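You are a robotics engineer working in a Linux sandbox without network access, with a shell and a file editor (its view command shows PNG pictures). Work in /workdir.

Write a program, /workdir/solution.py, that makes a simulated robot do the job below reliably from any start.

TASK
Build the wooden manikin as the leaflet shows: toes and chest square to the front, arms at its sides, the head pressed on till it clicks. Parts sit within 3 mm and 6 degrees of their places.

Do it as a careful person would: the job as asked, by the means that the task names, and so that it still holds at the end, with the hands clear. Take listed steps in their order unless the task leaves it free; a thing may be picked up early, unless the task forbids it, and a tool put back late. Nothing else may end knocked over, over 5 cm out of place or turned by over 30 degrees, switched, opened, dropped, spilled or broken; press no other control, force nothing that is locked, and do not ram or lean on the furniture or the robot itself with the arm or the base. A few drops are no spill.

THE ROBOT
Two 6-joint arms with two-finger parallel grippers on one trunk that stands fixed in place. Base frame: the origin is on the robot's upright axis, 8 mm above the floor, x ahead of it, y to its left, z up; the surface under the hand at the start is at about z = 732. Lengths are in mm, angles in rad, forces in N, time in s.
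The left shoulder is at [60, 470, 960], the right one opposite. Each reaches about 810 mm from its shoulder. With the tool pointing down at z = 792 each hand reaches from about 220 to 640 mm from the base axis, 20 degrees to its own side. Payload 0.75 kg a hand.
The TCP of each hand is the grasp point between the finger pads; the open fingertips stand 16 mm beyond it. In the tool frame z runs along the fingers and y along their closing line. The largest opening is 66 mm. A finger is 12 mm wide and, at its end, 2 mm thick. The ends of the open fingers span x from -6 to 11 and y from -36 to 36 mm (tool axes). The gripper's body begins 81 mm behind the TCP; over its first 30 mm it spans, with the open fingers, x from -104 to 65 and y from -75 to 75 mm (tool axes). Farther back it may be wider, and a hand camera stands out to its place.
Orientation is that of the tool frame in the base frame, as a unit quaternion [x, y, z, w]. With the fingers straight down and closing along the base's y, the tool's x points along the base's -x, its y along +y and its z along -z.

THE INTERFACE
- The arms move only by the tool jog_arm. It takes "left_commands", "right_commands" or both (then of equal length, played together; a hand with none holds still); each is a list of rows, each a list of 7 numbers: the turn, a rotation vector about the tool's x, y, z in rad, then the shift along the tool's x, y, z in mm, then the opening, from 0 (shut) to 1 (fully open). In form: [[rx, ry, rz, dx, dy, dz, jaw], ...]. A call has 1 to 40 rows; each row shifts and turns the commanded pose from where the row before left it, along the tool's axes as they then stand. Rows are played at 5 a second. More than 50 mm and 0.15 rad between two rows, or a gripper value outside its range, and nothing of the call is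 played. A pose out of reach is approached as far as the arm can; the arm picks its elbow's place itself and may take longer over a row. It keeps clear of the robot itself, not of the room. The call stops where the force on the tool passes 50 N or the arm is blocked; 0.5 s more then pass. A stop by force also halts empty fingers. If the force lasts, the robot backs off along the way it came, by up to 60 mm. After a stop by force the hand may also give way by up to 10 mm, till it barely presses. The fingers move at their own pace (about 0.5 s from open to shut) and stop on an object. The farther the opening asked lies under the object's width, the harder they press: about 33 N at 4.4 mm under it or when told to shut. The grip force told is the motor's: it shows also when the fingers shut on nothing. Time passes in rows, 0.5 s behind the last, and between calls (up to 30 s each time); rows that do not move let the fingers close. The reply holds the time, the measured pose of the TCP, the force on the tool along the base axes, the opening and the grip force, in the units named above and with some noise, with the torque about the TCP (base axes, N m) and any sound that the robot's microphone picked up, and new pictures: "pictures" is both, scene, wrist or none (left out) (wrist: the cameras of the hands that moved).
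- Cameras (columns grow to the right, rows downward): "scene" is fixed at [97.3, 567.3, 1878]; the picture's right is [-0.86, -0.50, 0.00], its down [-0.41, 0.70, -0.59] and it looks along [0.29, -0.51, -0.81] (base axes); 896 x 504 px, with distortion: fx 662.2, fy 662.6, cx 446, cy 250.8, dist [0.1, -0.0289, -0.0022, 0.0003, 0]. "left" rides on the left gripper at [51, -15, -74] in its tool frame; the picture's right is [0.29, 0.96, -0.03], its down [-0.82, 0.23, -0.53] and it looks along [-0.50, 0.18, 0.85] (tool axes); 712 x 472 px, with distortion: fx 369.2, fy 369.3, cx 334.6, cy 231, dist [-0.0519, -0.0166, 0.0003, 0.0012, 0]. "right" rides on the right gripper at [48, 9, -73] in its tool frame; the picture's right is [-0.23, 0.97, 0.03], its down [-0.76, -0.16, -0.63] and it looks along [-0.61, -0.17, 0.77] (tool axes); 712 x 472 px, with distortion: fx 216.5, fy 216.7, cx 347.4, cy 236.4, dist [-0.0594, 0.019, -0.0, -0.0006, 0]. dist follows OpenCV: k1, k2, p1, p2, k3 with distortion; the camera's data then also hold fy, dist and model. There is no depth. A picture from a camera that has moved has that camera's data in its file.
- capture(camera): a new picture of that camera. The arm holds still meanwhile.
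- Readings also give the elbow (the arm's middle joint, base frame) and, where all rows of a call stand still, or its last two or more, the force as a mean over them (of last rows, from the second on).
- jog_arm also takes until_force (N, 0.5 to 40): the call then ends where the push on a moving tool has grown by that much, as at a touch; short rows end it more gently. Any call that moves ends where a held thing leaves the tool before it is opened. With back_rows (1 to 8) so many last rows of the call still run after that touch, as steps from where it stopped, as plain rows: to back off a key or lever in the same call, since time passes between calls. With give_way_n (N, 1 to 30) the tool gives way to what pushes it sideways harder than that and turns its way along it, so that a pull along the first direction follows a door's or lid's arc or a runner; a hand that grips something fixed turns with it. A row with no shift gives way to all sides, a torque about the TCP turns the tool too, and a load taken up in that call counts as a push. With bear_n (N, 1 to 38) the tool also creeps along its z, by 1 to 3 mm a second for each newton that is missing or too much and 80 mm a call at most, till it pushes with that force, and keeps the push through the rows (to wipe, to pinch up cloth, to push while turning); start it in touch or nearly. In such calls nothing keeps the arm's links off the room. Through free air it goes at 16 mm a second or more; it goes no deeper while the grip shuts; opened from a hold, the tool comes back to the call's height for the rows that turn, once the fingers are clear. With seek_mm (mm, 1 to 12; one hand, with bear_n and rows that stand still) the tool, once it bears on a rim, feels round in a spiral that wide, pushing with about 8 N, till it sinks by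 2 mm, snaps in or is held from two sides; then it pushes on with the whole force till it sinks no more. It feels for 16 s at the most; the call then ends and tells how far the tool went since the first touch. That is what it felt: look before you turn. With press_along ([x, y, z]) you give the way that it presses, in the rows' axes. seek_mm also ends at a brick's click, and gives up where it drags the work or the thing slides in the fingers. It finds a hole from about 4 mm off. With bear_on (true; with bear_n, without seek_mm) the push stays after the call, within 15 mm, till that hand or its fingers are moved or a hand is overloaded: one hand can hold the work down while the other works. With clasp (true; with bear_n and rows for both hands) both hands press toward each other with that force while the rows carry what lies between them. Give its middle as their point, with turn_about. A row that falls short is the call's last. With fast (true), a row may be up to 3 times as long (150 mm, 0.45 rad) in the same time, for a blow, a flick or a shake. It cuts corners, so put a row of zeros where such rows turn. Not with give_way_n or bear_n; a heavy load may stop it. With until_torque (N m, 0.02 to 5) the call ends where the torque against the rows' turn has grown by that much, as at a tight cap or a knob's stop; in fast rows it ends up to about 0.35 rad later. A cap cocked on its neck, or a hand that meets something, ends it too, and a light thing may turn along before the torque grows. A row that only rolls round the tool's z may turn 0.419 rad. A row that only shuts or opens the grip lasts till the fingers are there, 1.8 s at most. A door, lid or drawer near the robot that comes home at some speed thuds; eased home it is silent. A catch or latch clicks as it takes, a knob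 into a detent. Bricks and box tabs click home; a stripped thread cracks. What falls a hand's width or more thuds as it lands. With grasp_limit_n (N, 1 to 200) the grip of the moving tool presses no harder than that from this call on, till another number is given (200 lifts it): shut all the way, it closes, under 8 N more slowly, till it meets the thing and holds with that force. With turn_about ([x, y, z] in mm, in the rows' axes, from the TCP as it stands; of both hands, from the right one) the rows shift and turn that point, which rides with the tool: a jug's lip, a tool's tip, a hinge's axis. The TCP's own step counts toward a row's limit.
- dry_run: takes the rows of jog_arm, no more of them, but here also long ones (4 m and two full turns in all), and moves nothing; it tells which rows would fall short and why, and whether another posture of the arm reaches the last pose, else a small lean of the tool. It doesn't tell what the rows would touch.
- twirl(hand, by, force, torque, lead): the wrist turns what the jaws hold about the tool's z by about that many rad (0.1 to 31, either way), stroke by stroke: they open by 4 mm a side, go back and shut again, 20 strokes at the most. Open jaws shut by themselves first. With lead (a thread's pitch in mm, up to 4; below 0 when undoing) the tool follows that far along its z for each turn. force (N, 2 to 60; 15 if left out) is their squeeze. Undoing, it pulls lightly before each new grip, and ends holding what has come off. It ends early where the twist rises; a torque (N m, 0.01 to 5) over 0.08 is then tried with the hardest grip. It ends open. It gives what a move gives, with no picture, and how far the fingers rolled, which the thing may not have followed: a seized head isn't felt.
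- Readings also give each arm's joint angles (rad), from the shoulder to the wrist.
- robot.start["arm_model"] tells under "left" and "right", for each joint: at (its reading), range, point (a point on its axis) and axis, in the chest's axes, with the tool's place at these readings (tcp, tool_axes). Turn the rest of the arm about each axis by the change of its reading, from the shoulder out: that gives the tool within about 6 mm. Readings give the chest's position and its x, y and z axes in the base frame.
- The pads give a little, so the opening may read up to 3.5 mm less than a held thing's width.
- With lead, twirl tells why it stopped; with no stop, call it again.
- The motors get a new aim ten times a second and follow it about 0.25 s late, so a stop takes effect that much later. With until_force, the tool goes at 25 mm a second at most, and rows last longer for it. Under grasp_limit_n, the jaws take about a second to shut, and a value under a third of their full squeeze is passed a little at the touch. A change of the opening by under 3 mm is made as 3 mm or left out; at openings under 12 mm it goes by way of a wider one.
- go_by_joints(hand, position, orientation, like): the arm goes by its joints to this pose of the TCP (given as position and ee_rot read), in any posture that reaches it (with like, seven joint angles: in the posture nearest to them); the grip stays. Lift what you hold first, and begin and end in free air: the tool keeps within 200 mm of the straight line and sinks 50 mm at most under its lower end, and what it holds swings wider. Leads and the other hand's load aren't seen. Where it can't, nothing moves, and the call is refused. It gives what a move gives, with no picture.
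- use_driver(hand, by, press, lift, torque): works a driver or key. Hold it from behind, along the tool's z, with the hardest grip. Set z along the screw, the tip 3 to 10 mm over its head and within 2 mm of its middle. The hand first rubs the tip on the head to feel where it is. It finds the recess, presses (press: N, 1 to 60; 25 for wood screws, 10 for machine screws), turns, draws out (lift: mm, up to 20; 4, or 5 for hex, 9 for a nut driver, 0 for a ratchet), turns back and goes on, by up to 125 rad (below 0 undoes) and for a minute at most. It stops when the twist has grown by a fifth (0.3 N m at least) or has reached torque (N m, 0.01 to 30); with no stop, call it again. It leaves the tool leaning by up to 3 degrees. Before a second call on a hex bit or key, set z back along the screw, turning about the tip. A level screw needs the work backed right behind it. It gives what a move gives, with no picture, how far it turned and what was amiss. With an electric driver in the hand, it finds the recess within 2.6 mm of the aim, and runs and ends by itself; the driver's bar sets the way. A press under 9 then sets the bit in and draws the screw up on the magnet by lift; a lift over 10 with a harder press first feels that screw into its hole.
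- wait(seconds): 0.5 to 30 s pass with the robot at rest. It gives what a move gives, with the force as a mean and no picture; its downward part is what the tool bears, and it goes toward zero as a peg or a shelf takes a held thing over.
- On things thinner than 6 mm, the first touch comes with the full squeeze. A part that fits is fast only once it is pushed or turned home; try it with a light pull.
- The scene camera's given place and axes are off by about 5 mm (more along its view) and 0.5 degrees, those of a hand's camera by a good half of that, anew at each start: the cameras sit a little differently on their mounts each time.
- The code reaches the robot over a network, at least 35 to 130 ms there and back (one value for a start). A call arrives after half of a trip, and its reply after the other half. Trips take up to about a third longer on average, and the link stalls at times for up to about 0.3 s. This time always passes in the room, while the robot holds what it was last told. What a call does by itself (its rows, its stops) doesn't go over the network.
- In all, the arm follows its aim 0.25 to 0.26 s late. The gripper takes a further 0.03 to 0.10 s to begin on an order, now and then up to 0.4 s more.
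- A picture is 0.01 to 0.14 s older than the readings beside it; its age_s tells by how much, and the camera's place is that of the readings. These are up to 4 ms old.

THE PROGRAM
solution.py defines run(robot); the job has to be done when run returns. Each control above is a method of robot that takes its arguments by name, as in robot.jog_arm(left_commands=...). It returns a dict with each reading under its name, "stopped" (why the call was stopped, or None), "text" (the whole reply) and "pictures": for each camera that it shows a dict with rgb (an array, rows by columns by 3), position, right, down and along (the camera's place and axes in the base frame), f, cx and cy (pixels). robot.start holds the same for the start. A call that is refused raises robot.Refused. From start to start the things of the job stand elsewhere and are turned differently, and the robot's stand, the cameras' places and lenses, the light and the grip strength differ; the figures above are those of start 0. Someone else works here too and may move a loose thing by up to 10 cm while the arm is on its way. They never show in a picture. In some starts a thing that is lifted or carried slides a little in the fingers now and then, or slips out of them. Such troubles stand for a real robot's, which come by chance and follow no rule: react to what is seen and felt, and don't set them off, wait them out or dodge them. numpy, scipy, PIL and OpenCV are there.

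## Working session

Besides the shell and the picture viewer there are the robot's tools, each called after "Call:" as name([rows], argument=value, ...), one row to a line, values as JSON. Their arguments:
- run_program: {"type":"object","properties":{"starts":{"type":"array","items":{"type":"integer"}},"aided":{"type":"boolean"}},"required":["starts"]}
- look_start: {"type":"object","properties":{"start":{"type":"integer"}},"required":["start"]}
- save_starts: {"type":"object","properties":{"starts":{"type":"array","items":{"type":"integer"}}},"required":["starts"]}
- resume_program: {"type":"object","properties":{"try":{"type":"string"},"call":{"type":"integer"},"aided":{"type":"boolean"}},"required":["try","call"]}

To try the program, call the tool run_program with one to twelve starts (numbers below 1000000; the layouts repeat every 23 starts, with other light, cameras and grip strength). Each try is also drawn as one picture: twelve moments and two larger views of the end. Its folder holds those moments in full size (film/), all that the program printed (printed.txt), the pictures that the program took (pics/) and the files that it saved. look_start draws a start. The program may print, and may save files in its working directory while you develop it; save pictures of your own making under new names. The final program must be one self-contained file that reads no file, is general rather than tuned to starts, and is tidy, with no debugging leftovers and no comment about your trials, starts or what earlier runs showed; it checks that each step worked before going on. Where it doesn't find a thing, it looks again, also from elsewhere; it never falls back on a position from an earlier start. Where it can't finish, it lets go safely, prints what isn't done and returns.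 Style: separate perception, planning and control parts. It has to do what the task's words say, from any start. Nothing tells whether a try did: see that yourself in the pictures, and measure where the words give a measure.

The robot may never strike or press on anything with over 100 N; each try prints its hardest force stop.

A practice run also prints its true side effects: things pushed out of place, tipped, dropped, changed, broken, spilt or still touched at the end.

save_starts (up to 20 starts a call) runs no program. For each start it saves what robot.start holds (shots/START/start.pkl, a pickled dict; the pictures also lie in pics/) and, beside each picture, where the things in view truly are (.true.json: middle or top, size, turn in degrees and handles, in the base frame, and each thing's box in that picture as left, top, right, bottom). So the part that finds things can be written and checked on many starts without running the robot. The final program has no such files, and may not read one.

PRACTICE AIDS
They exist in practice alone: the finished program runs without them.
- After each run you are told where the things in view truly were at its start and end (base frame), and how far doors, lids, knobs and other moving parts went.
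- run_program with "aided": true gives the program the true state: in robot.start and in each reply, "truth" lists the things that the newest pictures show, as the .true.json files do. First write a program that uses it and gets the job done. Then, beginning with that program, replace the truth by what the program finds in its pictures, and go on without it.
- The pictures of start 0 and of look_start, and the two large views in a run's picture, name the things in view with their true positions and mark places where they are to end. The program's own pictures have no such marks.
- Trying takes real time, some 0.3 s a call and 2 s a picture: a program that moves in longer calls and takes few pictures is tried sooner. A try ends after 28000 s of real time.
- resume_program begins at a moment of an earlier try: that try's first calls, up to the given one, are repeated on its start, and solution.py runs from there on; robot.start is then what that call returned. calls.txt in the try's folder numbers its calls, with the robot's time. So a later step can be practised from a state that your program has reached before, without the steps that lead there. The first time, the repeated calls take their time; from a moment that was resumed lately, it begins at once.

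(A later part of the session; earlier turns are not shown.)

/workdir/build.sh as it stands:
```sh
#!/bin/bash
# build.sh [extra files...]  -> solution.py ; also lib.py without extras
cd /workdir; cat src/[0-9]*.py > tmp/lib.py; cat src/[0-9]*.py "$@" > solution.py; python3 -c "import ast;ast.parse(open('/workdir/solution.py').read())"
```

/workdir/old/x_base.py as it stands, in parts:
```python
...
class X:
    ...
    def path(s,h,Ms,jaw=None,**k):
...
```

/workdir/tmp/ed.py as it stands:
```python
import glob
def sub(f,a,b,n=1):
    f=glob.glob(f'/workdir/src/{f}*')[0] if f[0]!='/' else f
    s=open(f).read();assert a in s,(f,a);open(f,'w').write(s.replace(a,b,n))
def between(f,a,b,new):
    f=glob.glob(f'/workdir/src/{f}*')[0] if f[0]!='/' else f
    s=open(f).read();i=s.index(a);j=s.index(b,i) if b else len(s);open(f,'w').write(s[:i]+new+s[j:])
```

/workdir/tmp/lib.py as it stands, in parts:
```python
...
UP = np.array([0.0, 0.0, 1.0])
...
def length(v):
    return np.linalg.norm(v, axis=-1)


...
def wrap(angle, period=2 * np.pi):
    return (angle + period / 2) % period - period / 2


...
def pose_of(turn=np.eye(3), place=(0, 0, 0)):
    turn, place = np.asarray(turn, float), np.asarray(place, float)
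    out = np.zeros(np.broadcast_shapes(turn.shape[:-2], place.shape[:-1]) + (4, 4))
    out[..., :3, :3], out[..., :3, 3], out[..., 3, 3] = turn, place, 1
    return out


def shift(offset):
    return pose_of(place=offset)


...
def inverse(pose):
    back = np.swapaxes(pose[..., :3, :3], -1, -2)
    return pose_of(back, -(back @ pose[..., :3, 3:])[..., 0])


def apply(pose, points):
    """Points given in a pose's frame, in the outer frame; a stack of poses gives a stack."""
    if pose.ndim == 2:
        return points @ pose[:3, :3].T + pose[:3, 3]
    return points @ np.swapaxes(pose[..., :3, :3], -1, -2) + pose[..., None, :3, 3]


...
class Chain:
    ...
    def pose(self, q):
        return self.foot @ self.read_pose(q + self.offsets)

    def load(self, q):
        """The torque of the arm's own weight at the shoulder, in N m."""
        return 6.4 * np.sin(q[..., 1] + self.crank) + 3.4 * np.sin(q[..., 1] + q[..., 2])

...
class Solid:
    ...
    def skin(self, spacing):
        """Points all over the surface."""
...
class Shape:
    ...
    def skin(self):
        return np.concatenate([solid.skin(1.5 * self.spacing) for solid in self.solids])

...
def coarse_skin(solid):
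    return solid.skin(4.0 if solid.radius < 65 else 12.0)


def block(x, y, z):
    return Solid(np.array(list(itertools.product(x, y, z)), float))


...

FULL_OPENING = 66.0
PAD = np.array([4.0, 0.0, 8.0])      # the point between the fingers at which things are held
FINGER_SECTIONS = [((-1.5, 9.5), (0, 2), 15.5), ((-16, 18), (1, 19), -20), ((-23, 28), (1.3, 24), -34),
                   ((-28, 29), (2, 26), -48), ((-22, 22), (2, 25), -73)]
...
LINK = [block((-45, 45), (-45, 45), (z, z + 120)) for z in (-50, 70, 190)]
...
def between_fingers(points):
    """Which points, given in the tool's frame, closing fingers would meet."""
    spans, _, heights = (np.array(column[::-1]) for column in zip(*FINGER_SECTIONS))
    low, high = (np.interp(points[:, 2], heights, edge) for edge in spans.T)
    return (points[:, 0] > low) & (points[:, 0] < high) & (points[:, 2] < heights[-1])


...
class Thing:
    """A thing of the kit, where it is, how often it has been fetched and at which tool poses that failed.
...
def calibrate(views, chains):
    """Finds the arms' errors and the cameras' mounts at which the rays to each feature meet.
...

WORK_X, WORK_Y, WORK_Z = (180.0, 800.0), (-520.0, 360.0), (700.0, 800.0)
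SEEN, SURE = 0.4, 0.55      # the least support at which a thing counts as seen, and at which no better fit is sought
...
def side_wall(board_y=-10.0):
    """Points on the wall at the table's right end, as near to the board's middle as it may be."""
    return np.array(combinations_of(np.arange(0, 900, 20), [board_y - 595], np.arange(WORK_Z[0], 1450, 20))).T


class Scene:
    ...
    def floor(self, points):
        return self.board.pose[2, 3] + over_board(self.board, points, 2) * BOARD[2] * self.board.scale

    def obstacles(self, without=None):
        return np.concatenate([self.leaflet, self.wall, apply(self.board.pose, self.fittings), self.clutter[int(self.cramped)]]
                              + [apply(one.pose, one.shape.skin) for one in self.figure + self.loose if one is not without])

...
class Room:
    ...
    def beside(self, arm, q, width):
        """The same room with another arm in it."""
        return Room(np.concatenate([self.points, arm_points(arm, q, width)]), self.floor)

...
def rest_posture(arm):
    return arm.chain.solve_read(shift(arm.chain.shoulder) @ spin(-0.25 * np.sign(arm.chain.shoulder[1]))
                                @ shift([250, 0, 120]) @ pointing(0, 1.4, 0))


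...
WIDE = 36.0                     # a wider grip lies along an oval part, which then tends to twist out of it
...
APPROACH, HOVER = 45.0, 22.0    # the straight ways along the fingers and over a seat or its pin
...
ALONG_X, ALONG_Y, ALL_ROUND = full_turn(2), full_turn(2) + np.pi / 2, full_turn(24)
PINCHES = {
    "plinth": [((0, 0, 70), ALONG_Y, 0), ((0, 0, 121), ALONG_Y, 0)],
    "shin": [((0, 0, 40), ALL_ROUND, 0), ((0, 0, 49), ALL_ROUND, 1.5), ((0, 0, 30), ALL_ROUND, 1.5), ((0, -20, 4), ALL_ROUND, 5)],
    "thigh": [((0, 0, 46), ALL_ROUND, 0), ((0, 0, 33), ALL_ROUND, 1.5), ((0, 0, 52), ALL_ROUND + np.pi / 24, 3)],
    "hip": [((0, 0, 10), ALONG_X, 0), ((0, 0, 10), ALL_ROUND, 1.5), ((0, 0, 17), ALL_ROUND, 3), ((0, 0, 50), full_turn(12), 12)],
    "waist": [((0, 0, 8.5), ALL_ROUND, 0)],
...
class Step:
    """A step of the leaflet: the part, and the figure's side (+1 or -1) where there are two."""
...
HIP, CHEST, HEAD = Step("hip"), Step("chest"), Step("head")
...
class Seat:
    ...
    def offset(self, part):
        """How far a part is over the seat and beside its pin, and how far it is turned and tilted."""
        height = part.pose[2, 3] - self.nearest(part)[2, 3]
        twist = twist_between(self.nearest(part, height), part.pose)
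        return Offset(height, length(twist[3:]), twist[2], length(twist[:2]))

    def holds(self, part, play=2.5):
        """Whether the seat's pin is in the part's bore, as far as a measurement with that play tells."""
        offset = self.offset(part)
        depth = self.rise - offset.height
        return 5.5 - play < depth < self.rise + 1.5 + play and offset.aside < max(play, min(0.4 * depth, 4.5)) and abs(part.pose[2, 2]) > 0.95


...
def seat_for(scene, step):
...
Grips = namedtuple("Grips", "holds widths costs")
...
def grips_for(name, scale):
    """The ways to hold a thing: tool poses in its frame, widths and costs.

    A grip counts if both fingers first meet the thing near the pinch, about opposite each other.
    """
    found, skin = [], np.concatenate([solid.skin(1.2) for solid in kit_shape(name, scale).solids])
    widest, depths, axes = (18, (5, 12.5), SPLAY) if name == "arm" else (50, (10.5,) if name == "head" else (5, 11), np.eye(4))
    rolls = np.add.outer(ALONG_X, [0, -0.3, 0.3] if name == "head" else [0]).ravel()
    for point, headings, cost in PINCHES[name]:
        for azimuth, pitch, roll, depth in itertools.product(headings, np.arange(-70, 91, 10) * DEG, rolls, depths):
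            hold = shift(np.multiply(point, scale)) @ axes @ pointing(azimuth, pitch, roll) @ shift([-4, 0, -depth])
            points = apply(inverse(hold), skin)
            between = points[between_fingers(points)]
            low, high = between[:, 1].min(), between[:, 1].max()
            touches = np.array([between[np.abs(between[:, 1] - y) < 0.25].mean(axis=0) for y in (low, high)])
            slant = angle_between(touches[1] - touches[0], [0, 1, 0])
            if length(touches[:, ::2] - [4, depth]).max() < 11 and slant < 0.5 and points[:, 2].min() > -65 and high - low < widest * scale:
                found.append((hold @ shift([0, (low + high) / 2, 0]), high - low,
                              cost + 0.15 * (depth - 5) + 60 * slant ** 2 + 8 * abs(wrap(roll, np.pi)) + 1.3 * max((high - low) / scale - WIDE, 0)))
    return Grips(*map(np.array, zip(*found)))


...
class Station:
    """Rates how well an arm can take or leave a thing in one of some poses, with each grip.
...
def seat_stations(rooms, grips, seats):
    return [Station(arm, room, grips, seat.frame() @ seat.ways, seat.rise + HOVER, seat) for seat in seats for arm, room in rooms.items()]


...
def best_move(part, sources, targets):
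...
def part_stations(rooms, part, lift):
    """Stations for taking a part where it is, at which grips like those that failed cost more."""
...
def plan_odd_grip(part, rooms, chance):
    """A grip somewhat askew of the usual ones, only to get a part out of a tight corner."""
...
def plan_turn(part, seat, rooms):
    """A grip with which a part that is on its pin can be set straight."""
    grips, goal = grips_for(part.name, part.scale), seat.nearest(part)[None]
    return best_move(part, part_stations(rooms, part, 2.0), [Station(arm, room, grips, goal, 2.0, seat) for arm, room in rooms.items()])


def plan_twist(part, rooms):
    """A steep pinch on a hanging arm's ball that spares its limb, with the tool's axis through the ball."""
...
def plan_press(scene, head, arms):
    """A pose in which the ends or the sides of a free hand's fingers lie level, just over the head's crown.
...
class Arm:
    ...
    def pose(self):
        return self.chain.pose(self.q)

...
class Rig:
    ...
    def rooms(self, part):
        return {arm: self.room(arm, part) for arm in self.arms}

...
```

View /workdir/runs/064_start291/film.png

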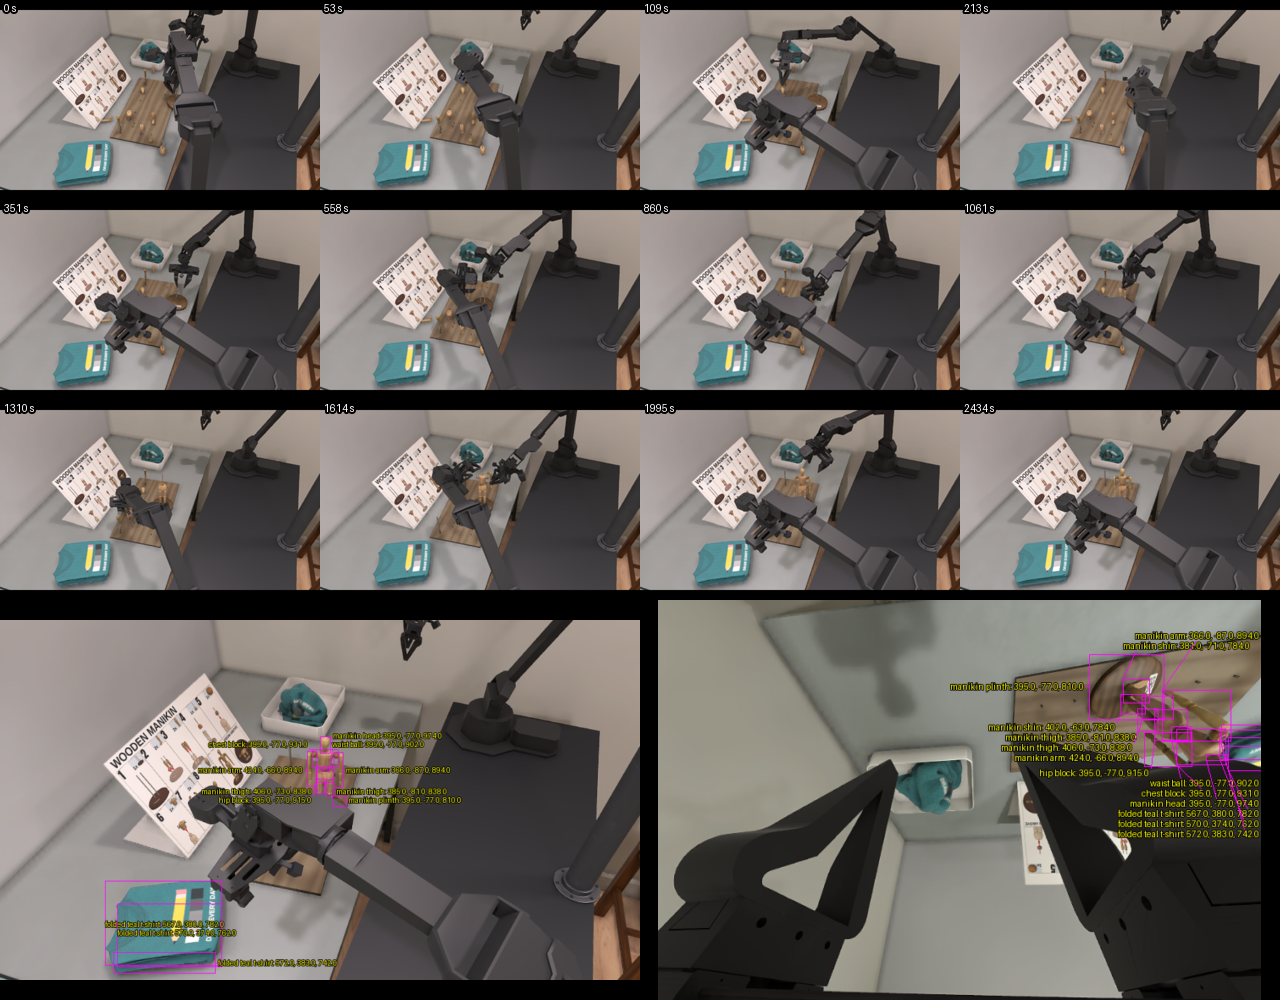

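```bash
cd /workdir; python3 - <<'E'
import ast,re,collections
s=open('solution.py').read();t=ast.parse(s)
words=collections.Counter(re.findall(r'[A-Za-z_]\w*',s))
for n in ast.walk(t):
    if isinstance(n,(ast.FunctionDef,ast.ClassDef)) and words[n.name]<2: print('unused def',n.name)
    if isinstance(n,(ast.Import,ast.ImportFrom)):
        for a in n.names:
            if words[(a.asname or a.name)]<2: print('unused import',a.name)
    if isinstance(n,ast.FunctionDef):
        loads={x.id for x in ast.walk(n) if isinstance(x,ast.Name) and isinstance(x.ctx,ast.Load)}
        st={x.id for x in ast.walk(n) if isinstance(x,ast.Name) and isinstance(x.ctx,ast.Store)}|{a.arg for a in n.args.args}
        if st-loads-{'_','self'}: print('unused local',n.name,st-loads-{'_','self'})
for n in t.body:
    if isinstance(n,ast.Assign):
        for x in ast.walk(n.targets[0]):
            if isinstance(x,ast.Name) and words[x.id]<2: print('unused const',x.id)
E
awk 'length>135 {print FILENAME": "FNR": "$0}' src/[0-9]*.py; sed -n 60,170p src/30_views.py; cat src/32_fitting.py
```

```text
src/40_planning.py: 23:                 gaps = np.minimum(gaps, np.minimum(corners[..., 2] - self.floor(corners), corners[..., 0] - self.TRUNK_FRONT).min(axis=1))
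src/40_planning.py: 53:     return np.concatenate([apply(pose, coarse_skin(solid)) for pose, solids in ((upper, LINK), (fore, LINK), (tool, hand)) for solid in solids])
src/42_grips.py: 23:     "arm": [((12.6, 0, -7), ALL_ROUND, 0), ((0, 0, 7.25), ALL_ROUND, 3), ((13.6, 0, -22), ALL_ROUND, 2), ((16.1, 0, -57), ALL_ROUND, 3)],
src/42_grips.py: 85:         return 5.5 - play < depth < self.rise + 1.5 + play and offset.aside < max(play, min(0.4 * depth, 4.5)) and abs(part.pose[2, 2]) > 0.95
src/42_grips.py: 182:             if length(touches[:, ::2] - [4, depth]).max() < 11 and slant < 0.5 and points[:, 2].min() > -65 and high - low < widest * scale:
src/42_grips.py: 184:                               cost + 0.15 * (depth - 5) + 60 * slant ** 2 + 8 * abs(wrap(roll, np.pi)) + 1.3 * max((high - low) / scale - WIDE, 0)))
src/42_grips.py: 268:     return [Station(arm, room, grips, seat.frame() @ seat.ways, seat.rise + HOVER, seat) for seat in seats for arm, room in rooms.items()]
src/42_grips.py: 373:     grips = Grips(holds @ shift(PAD) @ pose_of(Rotation.from_rotvec(turns).as_matrix()) @ shift(-PAD), widths + 8 * skew, costs + 60 * skew ** 2)
src/42_grips.py: 388:     return best_move(part, part_stations(rooms, part, 2.0), [Station(arm, room, grips, goal, 2.0, seat) for arm, room in rooms.items()])
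src/42_grips.py: 397:     holds = holds[[np.abs(points[between_fingers(points), 1]).max(initial=0) < 6.8 * part.scale for points in apply(inverse(holds), skin)]]
src/42_grips.py: 412:     wide, narrow = ([Station(arm, rooms[arm], Grips(holds, np.full(len(holds), width - PLAY), np.zeros(len(holds))), shift([crown + UP * gap]), 0.0)
src/50_control.py: 278:         points = np.concatenate([block((680, 700), WORK_Y, (900, 1030)).skin(20), self.scene.obstacles() if self.scene else side_wall()])
src/60_job.py: 80:             perched = [Thing(name, scene.board.scale, pose, 0.7) for name, seat in pins if name in names for pose in seat.perches(name, 12)]
src/60_job.py: 159:         targets = seat_stations({taker: room.beside(giver, rest_posture(giver), FULL_OPENING)}, grips_for(part.name, part.scale), self.goals)
    def local_rays(self, pixels):
        bent = (np.asarray(pixels, float) - self.centre) / self.focal
        radius, table = self.lens_table
        wanted = bent
        for _ in range(3):
            flat = unit(wanted) * np.interp(length(wanted), table, radius)[..., None]
            rays = np.concatenate([flat, np.ones_like(flat[..., :1])], axis=-1)
            wanted = wanted + bent - (self.to_pixels(rays) - self.centre) / self.focal
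        return unit(rays)

    def rays(self, pixels):
        return self.local_rays(pixels) @ self.pose[:3, :3].T

    def shows(self, pixels, border=3):
        """Which pixels lie inside the picture, where the lens model holds."""
        rows, columns = self.rgb.shape[:2]
        inside = np.all((pixels >= border) & (pixels < [columns - border, rows - border]), axis=-1)
        return inside & (length((pixels - self.centre) / self.focal) < 0.97 * self.lens_table[1][-1])


def find_features(view):
    """Rays and descriptors of the picture's corners and blobs, leaving out the black robot."""
    bright = cv2.erode((cv2.blur(view.rgb.max(axis=2), (5, 5)) > 75).astype(np.uint8), np.ones((3, 3)))
    robot = cv2.morphologyEx(1 - bright, cv2.MORPH_OPEN, np.ones((17, 17)))
    sift = cv2.SIFT_create(1000, contrastThreshold=0.025, enable_precise_upscale=True)
    keys, codes = sift.detectAndCompute(cv2.cvtColor(view.rgb, cv2.COLOR_RGB2GRAY),
                                        1 - cv2.dilate(robot, np.ones((13, 13))))
    if len(keys) < 2:
        return np.zeros((0, 3)), np.zeros((0, 128), np.float32)
    pixels = np.array([key.pt for key in keys])
    keep = view.shows(pixels)
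    return view.local_rays(pixels[keep]), np.sqrt(codes / codes.sum(axis=1, keepdims=True))[keep]


def match_views(views):
    """For features seen twice: the two views' numbers and the rays in each camera's frame."""
    features = [find_features(view) for view in views]
    found = []
    for i, j in itertools.combinations(range(len(views)), 2):
        likeness = features[i][1] @ features[j][1].T
        if min(likeness.shape) < 2:
            continue
        own, partner = np.arange(len(likeness)), likeness.argmax(axis=1)
        best, mutual = likeness[own, partner], likeness.argmax(axis=0)[partner] == own
        likeness[own, partner] = 0
        good = mutual & (1 - best < 0.55 * (1 - likeness.max(axis=1)))
        if good.sum() >= 12:
            found.append((np.full(good.sum(), i), np.full(good.sum(), j),
                          features[i][0][good], features[j][0][partner[good]]))
    if not found:
        raise Trouble("the pictures share no features")
    return [np.concatenate(column) for column in zip(*found)]


def calibrate(views, chains):
    """Finds the arms' errors and the cameras' mounts at which the rays to each feature meet.

    Corrects the chains and the views' poses. Returns the mounts and the features' places.
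    """
    first, second, rays_a, rays_b = match_views(views)
    focal = np.array([view.f for view in views])
    told = {}
    for side, chain in chains.items():
        mounts = np.array([inverse(chain.read_pose(v.q)) @ v.told for v in views if v.side == side])
        told[side] = pose_of(Rotation.from_matrix(mounts[:, :3, :3]).mean().as_matrix(), mounts[:, :3, 3].mean(axis=0))
    spread = np.tile([0.02, 0.012, 0.015, 0.07, 0.025, 0.07] + ([0.004] * 3 + [3.0] * 3) * 2, len(chains))

    def mounts_for(values):
        return {side: nudged(told[side], own[12:]) for side, own in zip(chains, values.reshape(-1, 18))}

    def lines(values):
        mounts = mounts_for(values)
        for chain, own in zip(chains.values(), values.reshape(-1, 18)):
            chain.correct(own[:6], own[6:12])
        for view in views:
            view.place_on(chains[view.side], mounts[view.side])
        poses = np.array([view.pose for view in views])
        return (poses[first, :3, 3], np.einsum("nij,nj->ni", poses[first, :3, :3], rays_a),
                poses[second, :3, 3], np.einsum("nij,nj->ni", poses[second, :3, :3], rays_b))

    def misses(values):
        eye_a, a, eye_b, b = lines(values)
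        across_a, across_b = np.cross(eye_b - eye_a, a), np.cross(eye_b - eye_a, b)
        scale = np.hypot(length(across_b) / focal[first], length(across_a) / focal[second])
        return np.sum(across_a * b, axis=1) / np.maximum(scale, 0.05)

    values = np.zeros(len(spread))
    for tolerance in (20, 10, 5, 3, 2, 1, 0.7, 0.5, 0.5, 0.5, 0.5):
        miss = misses(values)
        slope = np.stack([misses(values + 1e-3 * row) - miss for row in np.diag(spread)], axis=1) * 1e3
        weight = 0.25 / (tolerance * (1 + (miss / tolerance) ** 2)) ** 2
        values -= spread * np.linalg.solve((slope.T * weight) @ slope + np.eye(len(spread)),
                                           (slope.T * weight) @ miss + values / spread)
    meeting = np.abs(misses(values)) < 0.5
    if meeting.mean() < 0.3:
        raise Trouble("the pictures do not agree on the arms' calibration")
    return mounts_for(values), landmarks(*(part[meeting] for part in lines(values)))


def landmarks(eye_a, a, eye_b, b):
    """Places at which several well-spread pairs of rays meet."""
    normal = np.cross(a, b)
    reach = np.sum(np.cross(eye_b - eye_a, b) * normal, axis=1) / np.maximum(length(normal) ** 2, 1e-9)
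    points = (eye_a + reach[:, None] * a)[(length(normal) > 0.15) & (reach > 100) & (reach < 1200)]
    _, cell, count = np.unique(np.floor(points / 8), axis=0, return_inverse=True, return_counts=True)
    means = np.stack([np.bincount(cell, column) / count for column in points.T], axis=1)
    return means[count >= 4]


# ======================================================================================
# Perception: fitting shapes to pictures
# ======================================================================================

def sample(image, pixels, smooth=cv2.INTER_LINEAR):
    return cv2.remap(image, pixels.astype(np.float32), None, smooth, borderMode=cv2.BORDER_REPLICATE)


def hidden(eye, points, bodies):
    """Which points an eye can't see for the bodies, given as pose, solids and a margin."""
    covered = np.zeros(len(points), bool)
    for pose, solids, margin in bodies:
        back = inverse(pose)
        local_eye, local_points = apply(back, eye), apply(back, points)
        for solid in solids:
            covered |= solid.hides(local_eye, local_points, margin)
    return covered


def find_edges(view, points, outward, reach):
    """Looks across an outline for edges that run along it.

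    Gives for each point the offsets and strengths of the four best edges, and a pixel's size.
    """
    pixels = view.project(points)
    across = (view.project(points + 0.1 * outward) - pixels) * 10
    along = unit(view.project(points + 0.1 * np.cross(outward, unit(points - view.eye))) - pixels)
    count = int(np.clip(2 * reach * np.median(length(across)), 6, 40))
    offsets = np.linspace(-reach, reach, 2 * count + 1)
    lines = pixels[:, None] + offsets[:, None] * across[:, None]
    (left, top), (right, bottom) = np.maximum(lines.min(axis=(0, 1)) - 6, 0).astype(int), lines.max(axis=(0, 1)).astype(int) + 7
    image = cv2.GaussianBlur(view.rgb[top:bottom, left:right].astype(np.float32), (5, 5), 0.7)
    lines -= [left, top]
    span = np.maximum(0.8, 0.7 * length(across) * reach / count)[:, None, None]

    def contrast(direction):
        ahead, behind = (sample(image, lines + way * span * direction[:, None], cv2.INTER_CUBIC) for way in (1, -1))
        grey = (ahead - behind).mean(axis=2)
        return np.hypot(grey, 1.5 * length(ahead - behind - grey[..., None])) / (40 + ahead.mean(axis=(1, 2)))[:, None]

    rise = contrast(along[:, ::-1] * [1, -1])
    before, here, after = rise[:, :-2], rise[:, 1:-1], rise[:, 2:]
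    clean = np.maximum(here - contrast(along)[:, 1:-1], 0) * ((here > before) & (here >= after))
    places = offsets[1:-1] + reach / count * (after - before) / np.maximum(2 * (2 * here - before - after), 1e-9) * (clean > 0)
    best = np.argsort(-clean, axis=1)[:, :4]
    strength = np.take_along_axis(clean, best, axis=1)
    return np.take_along_axis(places, best, axis=1), strength ** 2 / (strength ** 2 + 0.04 ** 2), 1 / length(across)


def doubt(tilt=0.0, turn=0.0, aside=0.0, height=0.0, size=0.0):
    """How far a thing may be off in each of its seven unknowns."""
    return np.array([tilt, tilt, turn, aside, aside, height, size])


def outline_evidence(things, views, others, reach, shifts):
    """The edges near the things' outlines, and how each unknown would move these outlines.

    After the things' own unknowns come the shifts: a small one for each view, and one of the
    other arm against the arm that took the first view.
    """
    rows, own = [], 7 * len(things)
    for v, view in enumerate(views):
        foreign = view.side != views[0].side
        for t, thing in enumerate(things):
            points, outward = thing.shape.outline(apply(inverse(thing.pose), view.eye))
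            points, outward = apply(thing.pose, points), outward @ thing.pose[:3, :3].T
            shifted = points + shifts[v] + shifts[-1] * foreign
            keep = view.shows(view.project(shifted), 5)
            cover = [(one.pose, one.shape.solids, 0.0) for one in (*things, *others) if one is not thing]
            keep[keep] = ~hidden(view.eye, (points + 1.5 * unit(view.eye - points))[keep], view.hands + cover)
            if keep.sum() >= 5:
                levers, outward = points[keep] - thing.middle, outward[keep]
                effect = np.zeros((len(levers), own + shifts.size))
                effect[:, 7 * t:7 * t + 7] = np.c_[np.cross(levers, outward), outward, np.sum(levers * outward, axis=1)]
                effect[:, own + 3 * v:own + 3 * v + 3], effect[:, -3:] = outward, outward * foreign
                rows.append((np.full(len(levers), t), effect, *find_edges(view, shifted[keep], outward, reach)))
    return [np.concatenate(column) for column in zip(*rows)]


def fit(doubts, views, others=(), reaches=(5.0, 2.0), play=0.35):
    """Moves things, given with their doubts, till their outlines lie on edges in the views.

    Notes each one's support. The other things only count as covering them. Each view but the
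    first may be off its place by about the play.
    """
    things, own = list(doubts), 7 * len(doubts)
    spread = np.r_[np.ravel(list(doubts.values())), np.repeat([0.3] + [play] * (len(views) - 1) + [0.8], 3)]
    total, chance = np.zeros(len(spread)), np.random.default_rng(0)
    for reach in reaches:
        for thing in things:
            thing.support, thing.in_sight = 0.0, 0
        evidence = outline_evidence(things, views, [one for one in others if one not in doubts], reach, total[own:].reshape(-1, 3))
        if not evidence:
            return
        owner, effect, offsets, strength, pixel = evidence
        effect, sharp = effect * spread, np.hypot(0.5 * pixel, 0.3)
        guesses = chance.normal(size=(1 if reach < 3 else 16, len(spread)))
        guesses[0] = 0
        for blur in np.linspace(0.3 * reach, 0, 8).tolist() + [0, 0]:
            width = np.hypot(sharp, blur)
            match = strength * np.exp(-0.5 * ((offsets - (guesses @ effect.T)[..., None]) / width[:, None]) ** 2)
            share = 0.3 * match / ((0.1 + match.sum(axis=2)) * width ** 2)[..., None]
            guesses = np.array([np.linalg.solve((effect.T * one.sum(axis=1)) @ effect + np.eye(len(spread)),
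                                                (one * offsets).sum(axis=1) @ effect - total) for one in share])
        best = np.argmax(0.3 * np.log(0.1 + match.sum(axis=2)).sum(axis=1) - 0.5 * length(guesses + total) ** 2)
        total += guesses[best]
        for t, thing in enumerate(things):
            thing.adjust((guesses[best] * spread)[7 * t:7 * t + 7])
            thing.in_sight = np.sum(owner == t)
            thing.support = match[best, owner == t].max(axis=1).sum() / max(thing.in_sight, 20)


def fit_from(poses, thing, spread, views, others):
    """Fits a thing from each of several poses and keeps the result that is borne out best, favouring the first."""
    twins = [replace(thing, pose=pose) for pose in poses]
    for twin in twins:
        fit({twin: spread}, views, [one for one in others if one is not thing])
    best = max(twins, key=lambda twin: twin.support * twin.in_sight / (twin.in_sight + 10) + 0.05 * (twin is twins[0]))
    thing.pose, thing.support, thing.in_sight = best.pose, best.support, best.in_sight


def is_gone(thing, views, others):
    """Whether the views show clearly that a thing is not where it was."""
    twin = replace(thing)
    fit_from([thing.pose], twin, doubt(0.01, 0.03, 1.0, 0.5), views, [one for one in others if one is not thing])
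    return twin.in_sight > 40 and twin.support < 0.3
```

```bash
cd /workdir/tmp; cp lib.py lib_old.py; python3 - <<'E'
from ed import *
sub('40','''                gaps = np.minimum(gaps, np.minimum(corners[..., 2] - self.floor(corners), corners[..., 0] - self.TRUNK_FRONT).min(axis=1))
''','''                over, ahead = corners[..., 2] - self.floor(corners), corners[..., 0] - self.TRUNK_FRONT
                gaps = np.minimum(gaps, np.minimum(over, ahead).min(axis=1))
''')
sub('40','''    return np.concatenate([apply(pose, coarse_skin(solid)) for pose, solids in ((upper, LINK), (fore, LINK), (tool, hand)) for solid in solids])
''','''    bodies = (upper, LINK), (fore, LINK), (tool, hand)
    return np.concatenate([apply(pose, coarse_skin(solid)) for pose, solids in bodies for solid in solids])
''')
sub('42','''((0, 0, 7.25), ALL_ROUND, 3), ((13.6, 0, -22), ALL_ROUND, 2), ((16.1''','''((0, 0, 7.25), ALL_ROUND, 3), ((13.6, 0, -22), ALL_ROUND, 2),
            ((16.1''')
sub('42','''        depth = self.rise - offset.height
        return 5.5 - play < depth < self.rise + 1.5 + play and offset.aside < max(play, min(0.4 * depth, 4.5)) and abs(part.pose[2, 2]) > 0.95
''','''        depth, upright = self.rise - offset.height, abs(part.pose[2, 2]) > 0.95
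        return upright and 5.5 - play < depth < self.rise + 1.5 + play and offset.aside < max(play, min(0.4 * depth, 4.5))
''')
between('42','            if length(touches[:, ::2] - [4, depth]).max() < 11','    return Grips(*map','''            near_pinch = length(touches[:, ::2] - [4, depth]).max() < 11
            if near_pinch and slant < 0.5 and points[:, 2].min() > -65 and high - low < widest * scale:
                found.append((hold @ shift([0, (low + high) / 2, 0]), high - low,
                              cost + 0.15 * (depth - 5) + 60 * slant ** 2 + 8 * abs(wrap(roll, np.pi))
                              + 1.3 * max((high - low) / scale - WIDE, 0)))
''')
sub('42','''seat.rise + HOVER, seat) for seat in seats for arm, room in rooms.items()]''','''seat.rise + HOVER, seat)
            for seat in seats for arm, room in rooms.items()]''')
sub('42','''    grips = Grips(holds @ shift(PAD) @ pose_of(Rotation.from_rotvec(turns).as_matrix()) @ shift(-PAD), widths + 8 * skew, costs + 60 * skew ** 2)
''','''    holds = holds @ shift(PAD) @ pose_of(Rotation.from_rotvec(turns).as_matrix()) @ shift(-PAD)
    grips = Grips(holds, widths + 8 * skew, costs + 60 * skew ** 2)
''')
sub('42','''    return best_move(part, part_stations(rooms, part, 2.0), [Station(arm, room, grips, goal, 2.0, seat) for arm, room in rooms.items()])
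''','''    targets = [Station(arm, room, grips, goal, 2.0, seat) for arm, room in rooms.items()]
    return best_move(part, part_stations(rooms, part, 2.0), targets)
''')
sub('42','''    holds = holds[[np.abs(points[between_fingers(points), 1]).max(initial=0) < 6.8 * part.scale for points in apply(inverse(holds), skin)]]
''','''    bulges = np.array([np.abs(points[between_fingers(points), 1]).max(initial=0) for points in apply(inverse(holds), skin)])
    holds = holds[bulges < 6.8 * part.scale]
''')
sub('42','''np.zeros(len(holds))), shift([crown + UP * gap]), 0.0)
                     for arm in rooms] for width, gap in''','''np.zeros(len(holds))),
                             shift([crown + UP * gap]), 0.0) for arm in rooms]
                    for width, gap in''')
sub('50','''        points = np.concatenate([block((680, 700), WORK_Y, (900, 1030)).skin(20), self.scene.obstacles() if self.scene else side_wall()])
''','''        before_leaflet = block((680, 700), WORK_Y, (900, 1030)).skin(20)
        points = np.concatenate([before_leaflet, self.scene.obstacles() if self.scene else side_wall()])
''')
sub('60','''            perched = [Thing(name, scene.board.scale, pose, 0.7) for name, seat in pins if name in names for pose''','''            perched = [Thing(name, scene.board.scale, pose, 0.7) for name, seat in pins if name in names
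                       for pose''')
sub('60','''        targets = seat_stations({taker: room.beside(giver, rest_posture(giver), FULL_OPENING)}, grips_for(part.name, part.scale), self.goals)
''','''        room_after = room.beside(giver, rest_posture(giver), FULL_OPENING)
        targets = seat_stations({taker: room_after}, grips_for(part.name, part.scale), self.goals)
''')
sub('30','first, second, rays_a, rays_b = match_views','view_a, view_b, rays_a, rays_b = match_views')
sub('30','[first','[view_a',9);sub('30','[second','[view_b',9)
sub('34','''WORK_X, WORK_Y, WORK_Z =''','''# The area that is searched, and the heights between which its surface may lie.
WORK_X, WORK_Y, WORK_Z =''')
sub('20','''FINGER_SECTIONS =''','''
# A finger's spans across and outward at heights along the tool's z; then the hand's body, and a link of the arm.
FINGER_SECTIONS =''')
sub('20','''FULL_OPENING = 66.0''','''FULL_OPENING = 66.0''')
E
cd ..; ./build.sh; cd tmp; python3 - <<'E'
from dev import *
import lib_old
for n in PINCHES:
    a,b=grips_for(n,1.01),lib_old.grips_for(n,1.01);print(n,all(np.allclose(x,y) for x,y in zip(a,b)),end='; ')
f=sorted(glob.glob('../runs/064_start296/survey*.pkl'))[0];j,V=pickle.load(open(f,'rb'))
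m,marks=calibrate(V,{a.side:a.chain for a in j.rig.arms});print(len(marks))
j=pickle.load(open(sorted(glob.glob('../runs/064_start296/ck*.pkl'),key=lambda f:int(os.path.basename(f)[2:-4]))[-1],'rb'));sc=j.scene;p=sc.built[Step('arm',1)]
print(plan_twist(p,j.rig.rooms(p)).cost,plan_turn(p,seat_for(sc,Step('arm',1)),j.rig.rooms(p)).cost,plan_press(sc,sc.built[HEAD],j.rig.arms).cost,seat_for(sc,Step('arm',1)).holds(p),plan_odd_grip(sc.built[HEAD],j.rig.rooms(sc.built[HEAD]),j.rig.chance).cost)
E
cd ..; python3 - <<'E'
import re
s=open('/workdir/solution.py').read()
s=re.sub(r'\n{4,}','\n\n\n',s).rstrip('\n')+'\n'
open('/workdir/solution.py','w').write(s)
E
grep -n "room_after" -B4 -A4 solution.py; tail -8 solution.py; cp solution.py old/final_065.py; rm -rf old/src_065; cp -r src old/src_065; md5sum solution.py
```

```text
plinth True; shin True; thigh True; hip True; waist True; chest True; arm True; head True; 292
4.593891442413575 2.757437803756149 1.4982892785796564 True 1.1339085474357162
2524-    def hand_over(self, giver):
2525-        """Passes the held part to the other hand, if that hand can then seat it; tells whether it did."""
2526-        rig, part, taker = self.rig, giver.held, self.rig.other(giver)
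2527-        room = Room(self.scene.obstacles(part), self.scene.floor)
2528:        room_after = room.beside(giver, rest_posture(giver), FULL_OPENING)
2529:        targets = seat_stations({taker: room_after}, grips_for(part.name, part.scale), self.goals)
2530-        cost, posture = plan_meeting(room, giver, giver.hold, giver.width, targets, 1.5)
2531-        if cost < np.inf:
2532-            rig.go(giver, posture)
2533-            locate_held(rig, giver, rig.watch(giver, part))
                self.rig.rest(arm)


def run(robot):
    job = Job(robot)
    job.work()
    undone = job.undone()
    print("not done: " + "; ".join(undone) if undone else "done: the manikin is built and its head has clicked")
6069ce1240bcee7249c25d666fcc12a8  solution.py
```

Call:
run_program(starts=[299,318,304,306])

```text
start 299: the program ran to its end; ended at 2029 s after 1113 calls; force stops 0; side effects: none; picture: runs/065_start299/film.png
truly, at the start (base frame, mm): manikin plinth middle [421.0, -61.0, 818.0], turned -104.0 degrees; manikin shin middle [391.0, 151.0, 761.0], turned -43.0 degrees; manikin thigh middle [598.0, 37.0, 772.0], turned 158.0 degrees; manikin shin middle [454.0, -206.0, 771.0], turned 115.0 degrees; manikin thigh middle [604.0, -185.0, 772.0], turned 153.0 degrees; hip block middle [536.0, 5.0, 798.0], turned 74.0 degrees; waist ball middle [519.0, 92.0, 750.0], turned -75.0 degrees; chest block middle [532.0, 179.0, 767.0], turned -41.0 degrees; manikin arm middle [636.0, 127.0, 811.0], turned -99.0 degrees; manikin arm middle [552.0, -270.0, 811.0], turned -99.0 degrees; manikin head middle [558.0, -166.0, 765.0], turned 160.0 degrees; manikin board middle [511.0, -72.0, 802.0], turned -99.0 degrees
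truly, at the end (base frame, mm): manikin plinth middle [421.0, -61.0, 818.0], turned -104.0 degrees; manikin shin middle [413.0, -47.0, 790.0], turned -105.0 degrees; manikin thigh middle [424.0, -49.0, 848.0], turned 103.0 degrees; manikin shin middle [407.0, -70.0, 790.0], turned -103.0 degrees; manikin thigh middle [418.0, -74.0, 848.0], turned -157.0 degrees; hip block middle [421.0, -62.0, 933.0], turned 77.0 degrees; waist ball middle [421.0, -62.0, 918.0], turned -153.0 degrees; chest block middle [421.0, -62.0, 951.0], turned 75.0 degrees; manikin arm middle [412.0, -95.0, 911.0], turned -105.0 degrees; manikin arm middle [430.0, -29.0, 911.0], turned 75.0 degrees; manikin head middle [421.0, -62.0, 998.0], turned 156.0 degrees
done: the manikin is built and its head has clicked

start 318: the program ran to its end; ended at 2157 s after 1176 calls; force stops 0; side effects: none; picture: runs/065_start318/film.png
truly, at the start (base frame, mm): manikin plinth middle [305.0, -38.0, 817.0], turned -144.0 degrees; manikin shin middle [574.0, 158.0, 770.0], turned -77.0 degrees; manikin thigh middle [394.0, 170.0, 772.0], turned 141.0 degrees; manikin shin middle [440.0, -76.0, 770.0], turned -138.0 degrees; manikin thigh middle [456.0, -10.0, 772.0], turned 103.0 degrees; hip block middle [433.0, 48.0, 797.0], turned -167.0 degrees; waist ball middle [556.0, -338.0, 739.0], turned -128.0 degrees; chest block middle [558.0, -108.0, 766.0], turned -34.0 degrees; manikin arm middle [539.0, 135.0, 810.0], turned -95.0 degrees; manikin arm middle [483.0, -267.0, 810.0], turned -95.0 degrees; manikin head middle [482.0, -204.0, 753.0], turned -54.0 degrees; manikin board middle [428.0, -72.0, 801.0], turned -95.0 degrees; folded teal t-shirt middle [646.0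, 297.0, 781.0]; folded teal t-shirt middle [646.0, 291.0, 761.0]
truly, at the end (base frame, mm): manikin plinth middle [342.0, -34.0, 817.0], turned -144.0 degrees; manikin shin middle [346.0, -17.0, 789.0], turned -145.0 degrees; manikin thigh middle [352.0, -27.0, 847.0], turned -10.0 degrees; manikin shin middle [326.0, -31.0, 789.0], turned -146.0 degrees; manikin thigh middle [332.0, -41.0, 847.0], turned 101.0 degrees; hip block middle [342.0, -34.0, 932.0], turned -144.0 degrees; waist ball middle [341.0, -34.0, 917.0], turned -53.0 degrees; chest block middle [341.0, -34.0, 950.0], turned 36.0 degrees; manikin arm middle [314.0, -54.0, 910.0], turned -143.0 degrees; manikin arm middle [369.0, -14.0, 910.0], turned 35.0 degrees; manikin head middle [342.0, -34.0, 997.0], turned -68.0 degrees; teal t-shirt middle [566.0, -507.0, 766.0], its own corners (two of the hem, then the upper outer ends) [[505.0, -504.0, 737.0], [559.0, -504.0, 737.0], [590.0, -611.0, 737.0], [523.0, -425.0, 737.0]], the middle of its top edge [649.0, -525.0, 738.0], 19% lying open; shirt basket middle [562.0, -519.0, 763.0], turned -95.0 degrees
done: the manikin is built and its head has clicked

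start 304: the program ran to its end; ended at 2178 s after 1196 calls; force stops 0; side effects: none; picture: runs/065_start304/film.png
truly, at the start (base frame, mm): manikin plinth middle [339.0, -64.0, 813.0], turned 41.0 degrees; manikin shin middle [362.0, 229.0, 759.0], turned -19.0 degrees; manikin thigh middle [313.0, 113.0, 770.0], turned 27.0 degrees; manikin shin middle [585.0, -254.0, 759.0], turned -163.0 degrees; manikin thigh middle [593.0, -196.0, 760.0], turned -85.0 degrees; hip block middle [530.0, 84.0, 794.0], turned -103.0 degrees; waist ball middle [527.0, -247.0, 749.0], turned -81.0 degrees; chest block middle [389.0, -170.0, 765.0], turned -165.0 degrees; manikin arm middle [491.0, 173.0, 807.0], turned -85.0 degrees; manikin arm middle [505.0, -211.0, 807.0], turned -85.0 degrees; manikin head middle [488.0, -89.0, 752.0], turned 50.0 degrees; manikin board middle [421.0, -38.0, 798.0], turned -85.0 degrees; folded teal t-shirt middle [520.0, 417.0, 782.0]; folded teal t-shirt middle [522.0, 411.0, 762.0]; folded teal t-shirt middle [525.0, 419.0, 742.0]; teal t-shirt middle [615.0, -442.0, 769.0], its own corners (two of the hem, then the upper outer ends) [[555.0, -450.0, 738.0], [608.0, -440.0, 738.0], [658.0, -539.0, 737.0], [559.0, -369.0, 738.0]], the middle of its top edge [700.0, -444.0, 740.0], 19% lying open
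truly, at the end (base frame, mm): manikin plinth middle [341.0, -64.0, 813.0], turned 41.0 degrees; manikin shin middle [356.0, -65.0, 787.0], turned 39.0 degrees; manikin thigh middle [349.0, -56.0, 842.0], turned -104.0 degrees; manikin shin middle [339.0, -80.0, 787.0], turned 39.0 degrees; manikin thigh middle [331.0, -72.0, 842.0], turned -38.0 degrees; hip block middle [341.0, -64.0, 922.0], turned -139.0 degrees; waist ball middle [341.0, -63.0, 908.0], turned 31.0 degrees; chest block middle [341.0, -63.0, 939.0], turned -141.0 degrees; manikin arm middle [366.0, -43.0, 901.0], turned 38.0 degrees; manikin arm middle [316.0, -84.0, 901.0], turned -140.0 degrees; manikin head middle [341.0, -63.0, 984.0], turned -50.0 degrees; folded teal t-shirt middle [520.0, 417.0, 782.0]; folded teal t-shirt middle [522.0, 411.0, 762.0]; folded teal t-shirt middle [525.0, 419.0, 742.0]; teal t-shirt middle [615.0, -442.0, 769.0], its own corners (two of the hem, then the upper outer ends) [[555.0, -450.0, 738.0], [608.0, -440.0, 738.0], [658.0, -539.0, 737.0], [559.0, -369.0, 738.0]], the middle of its top edge [700.0, -444.0, 740.0], 19% lying open
done: the manikin is built and its head has clicked

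start 306: the program ran to its end; ended at 1840 s after 1010 calls; force stops 0; side effects: none; picture: runs/065_start306/film.png
truly, at the start (base frame, mm): manikin plinth middle [417.0, 3.0, 824.0], turned -88.0 degrees; manikin shin middle [558.0, 25.0, 775.0], turned 108.0 degrees; manikin thigh middle [482.0, 148.0, 776.0], turned -74.0 degrees; manikin shin middle [611.0, -121.0, 775.0], turned -156.0 degrees; manikin thigh middle [488.0, -312.0, 776.0], turned 87.0 degrees; hip block middle [631.0, -59.0, 802.0], turned 114.0 degrees; waist ball middle [525.0, -274.0, 753.0], turned -129.0 degrees; chest block middle [396.0, 173.0, 771.0], turned 66.0 degrees; manikin arm middle [607.0, 162.0, 817.0], turned -92.0 degrees; manikin arm middle [572.0, -262.0, 817.0], turned -92.0 degrees; manikin head middle [528.0, -170.0, 756.0], turned 159.0 degrees; manikin board middle [503.0, -62.0, 807.0], turned -92.0 degrees
truly, at the end (base frame, mm): manikin plinth middle [417.0, 2.0, 824.0], turned -88.0 degrees; manikin shin middle [404.0, 14.0, 794.0], turned -86.0 degrees; manikin thigh middle [416.0, 15.0, 855.0], turned -156.0 degrees; manikin shin middle [405.0, -11.0, 794.0], turned -87.0 degrees; manikin thigh middle [417.0, -11.0, 855.0], turned 81.0 degrees; hip block middle [417.0, 2.0, 944.0], turned 91.0 degrees; waist ball middle [416.0, 2.0, 929.0], turned -131.0 degrees; chest block middle [416.0, 2.0, 962.0], turned 91.0 degrees; manikin arm middle [417.0, -33.0, 921.0], turned -88.0 degrees; manikin arm middle [416.0, 38.0, 921.0], turned 91.0 degrees; manikin head middle [417.0, 2.0, 1012.0], turned -88.0 degrees
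done: the manikin is built and its head has clicked
```

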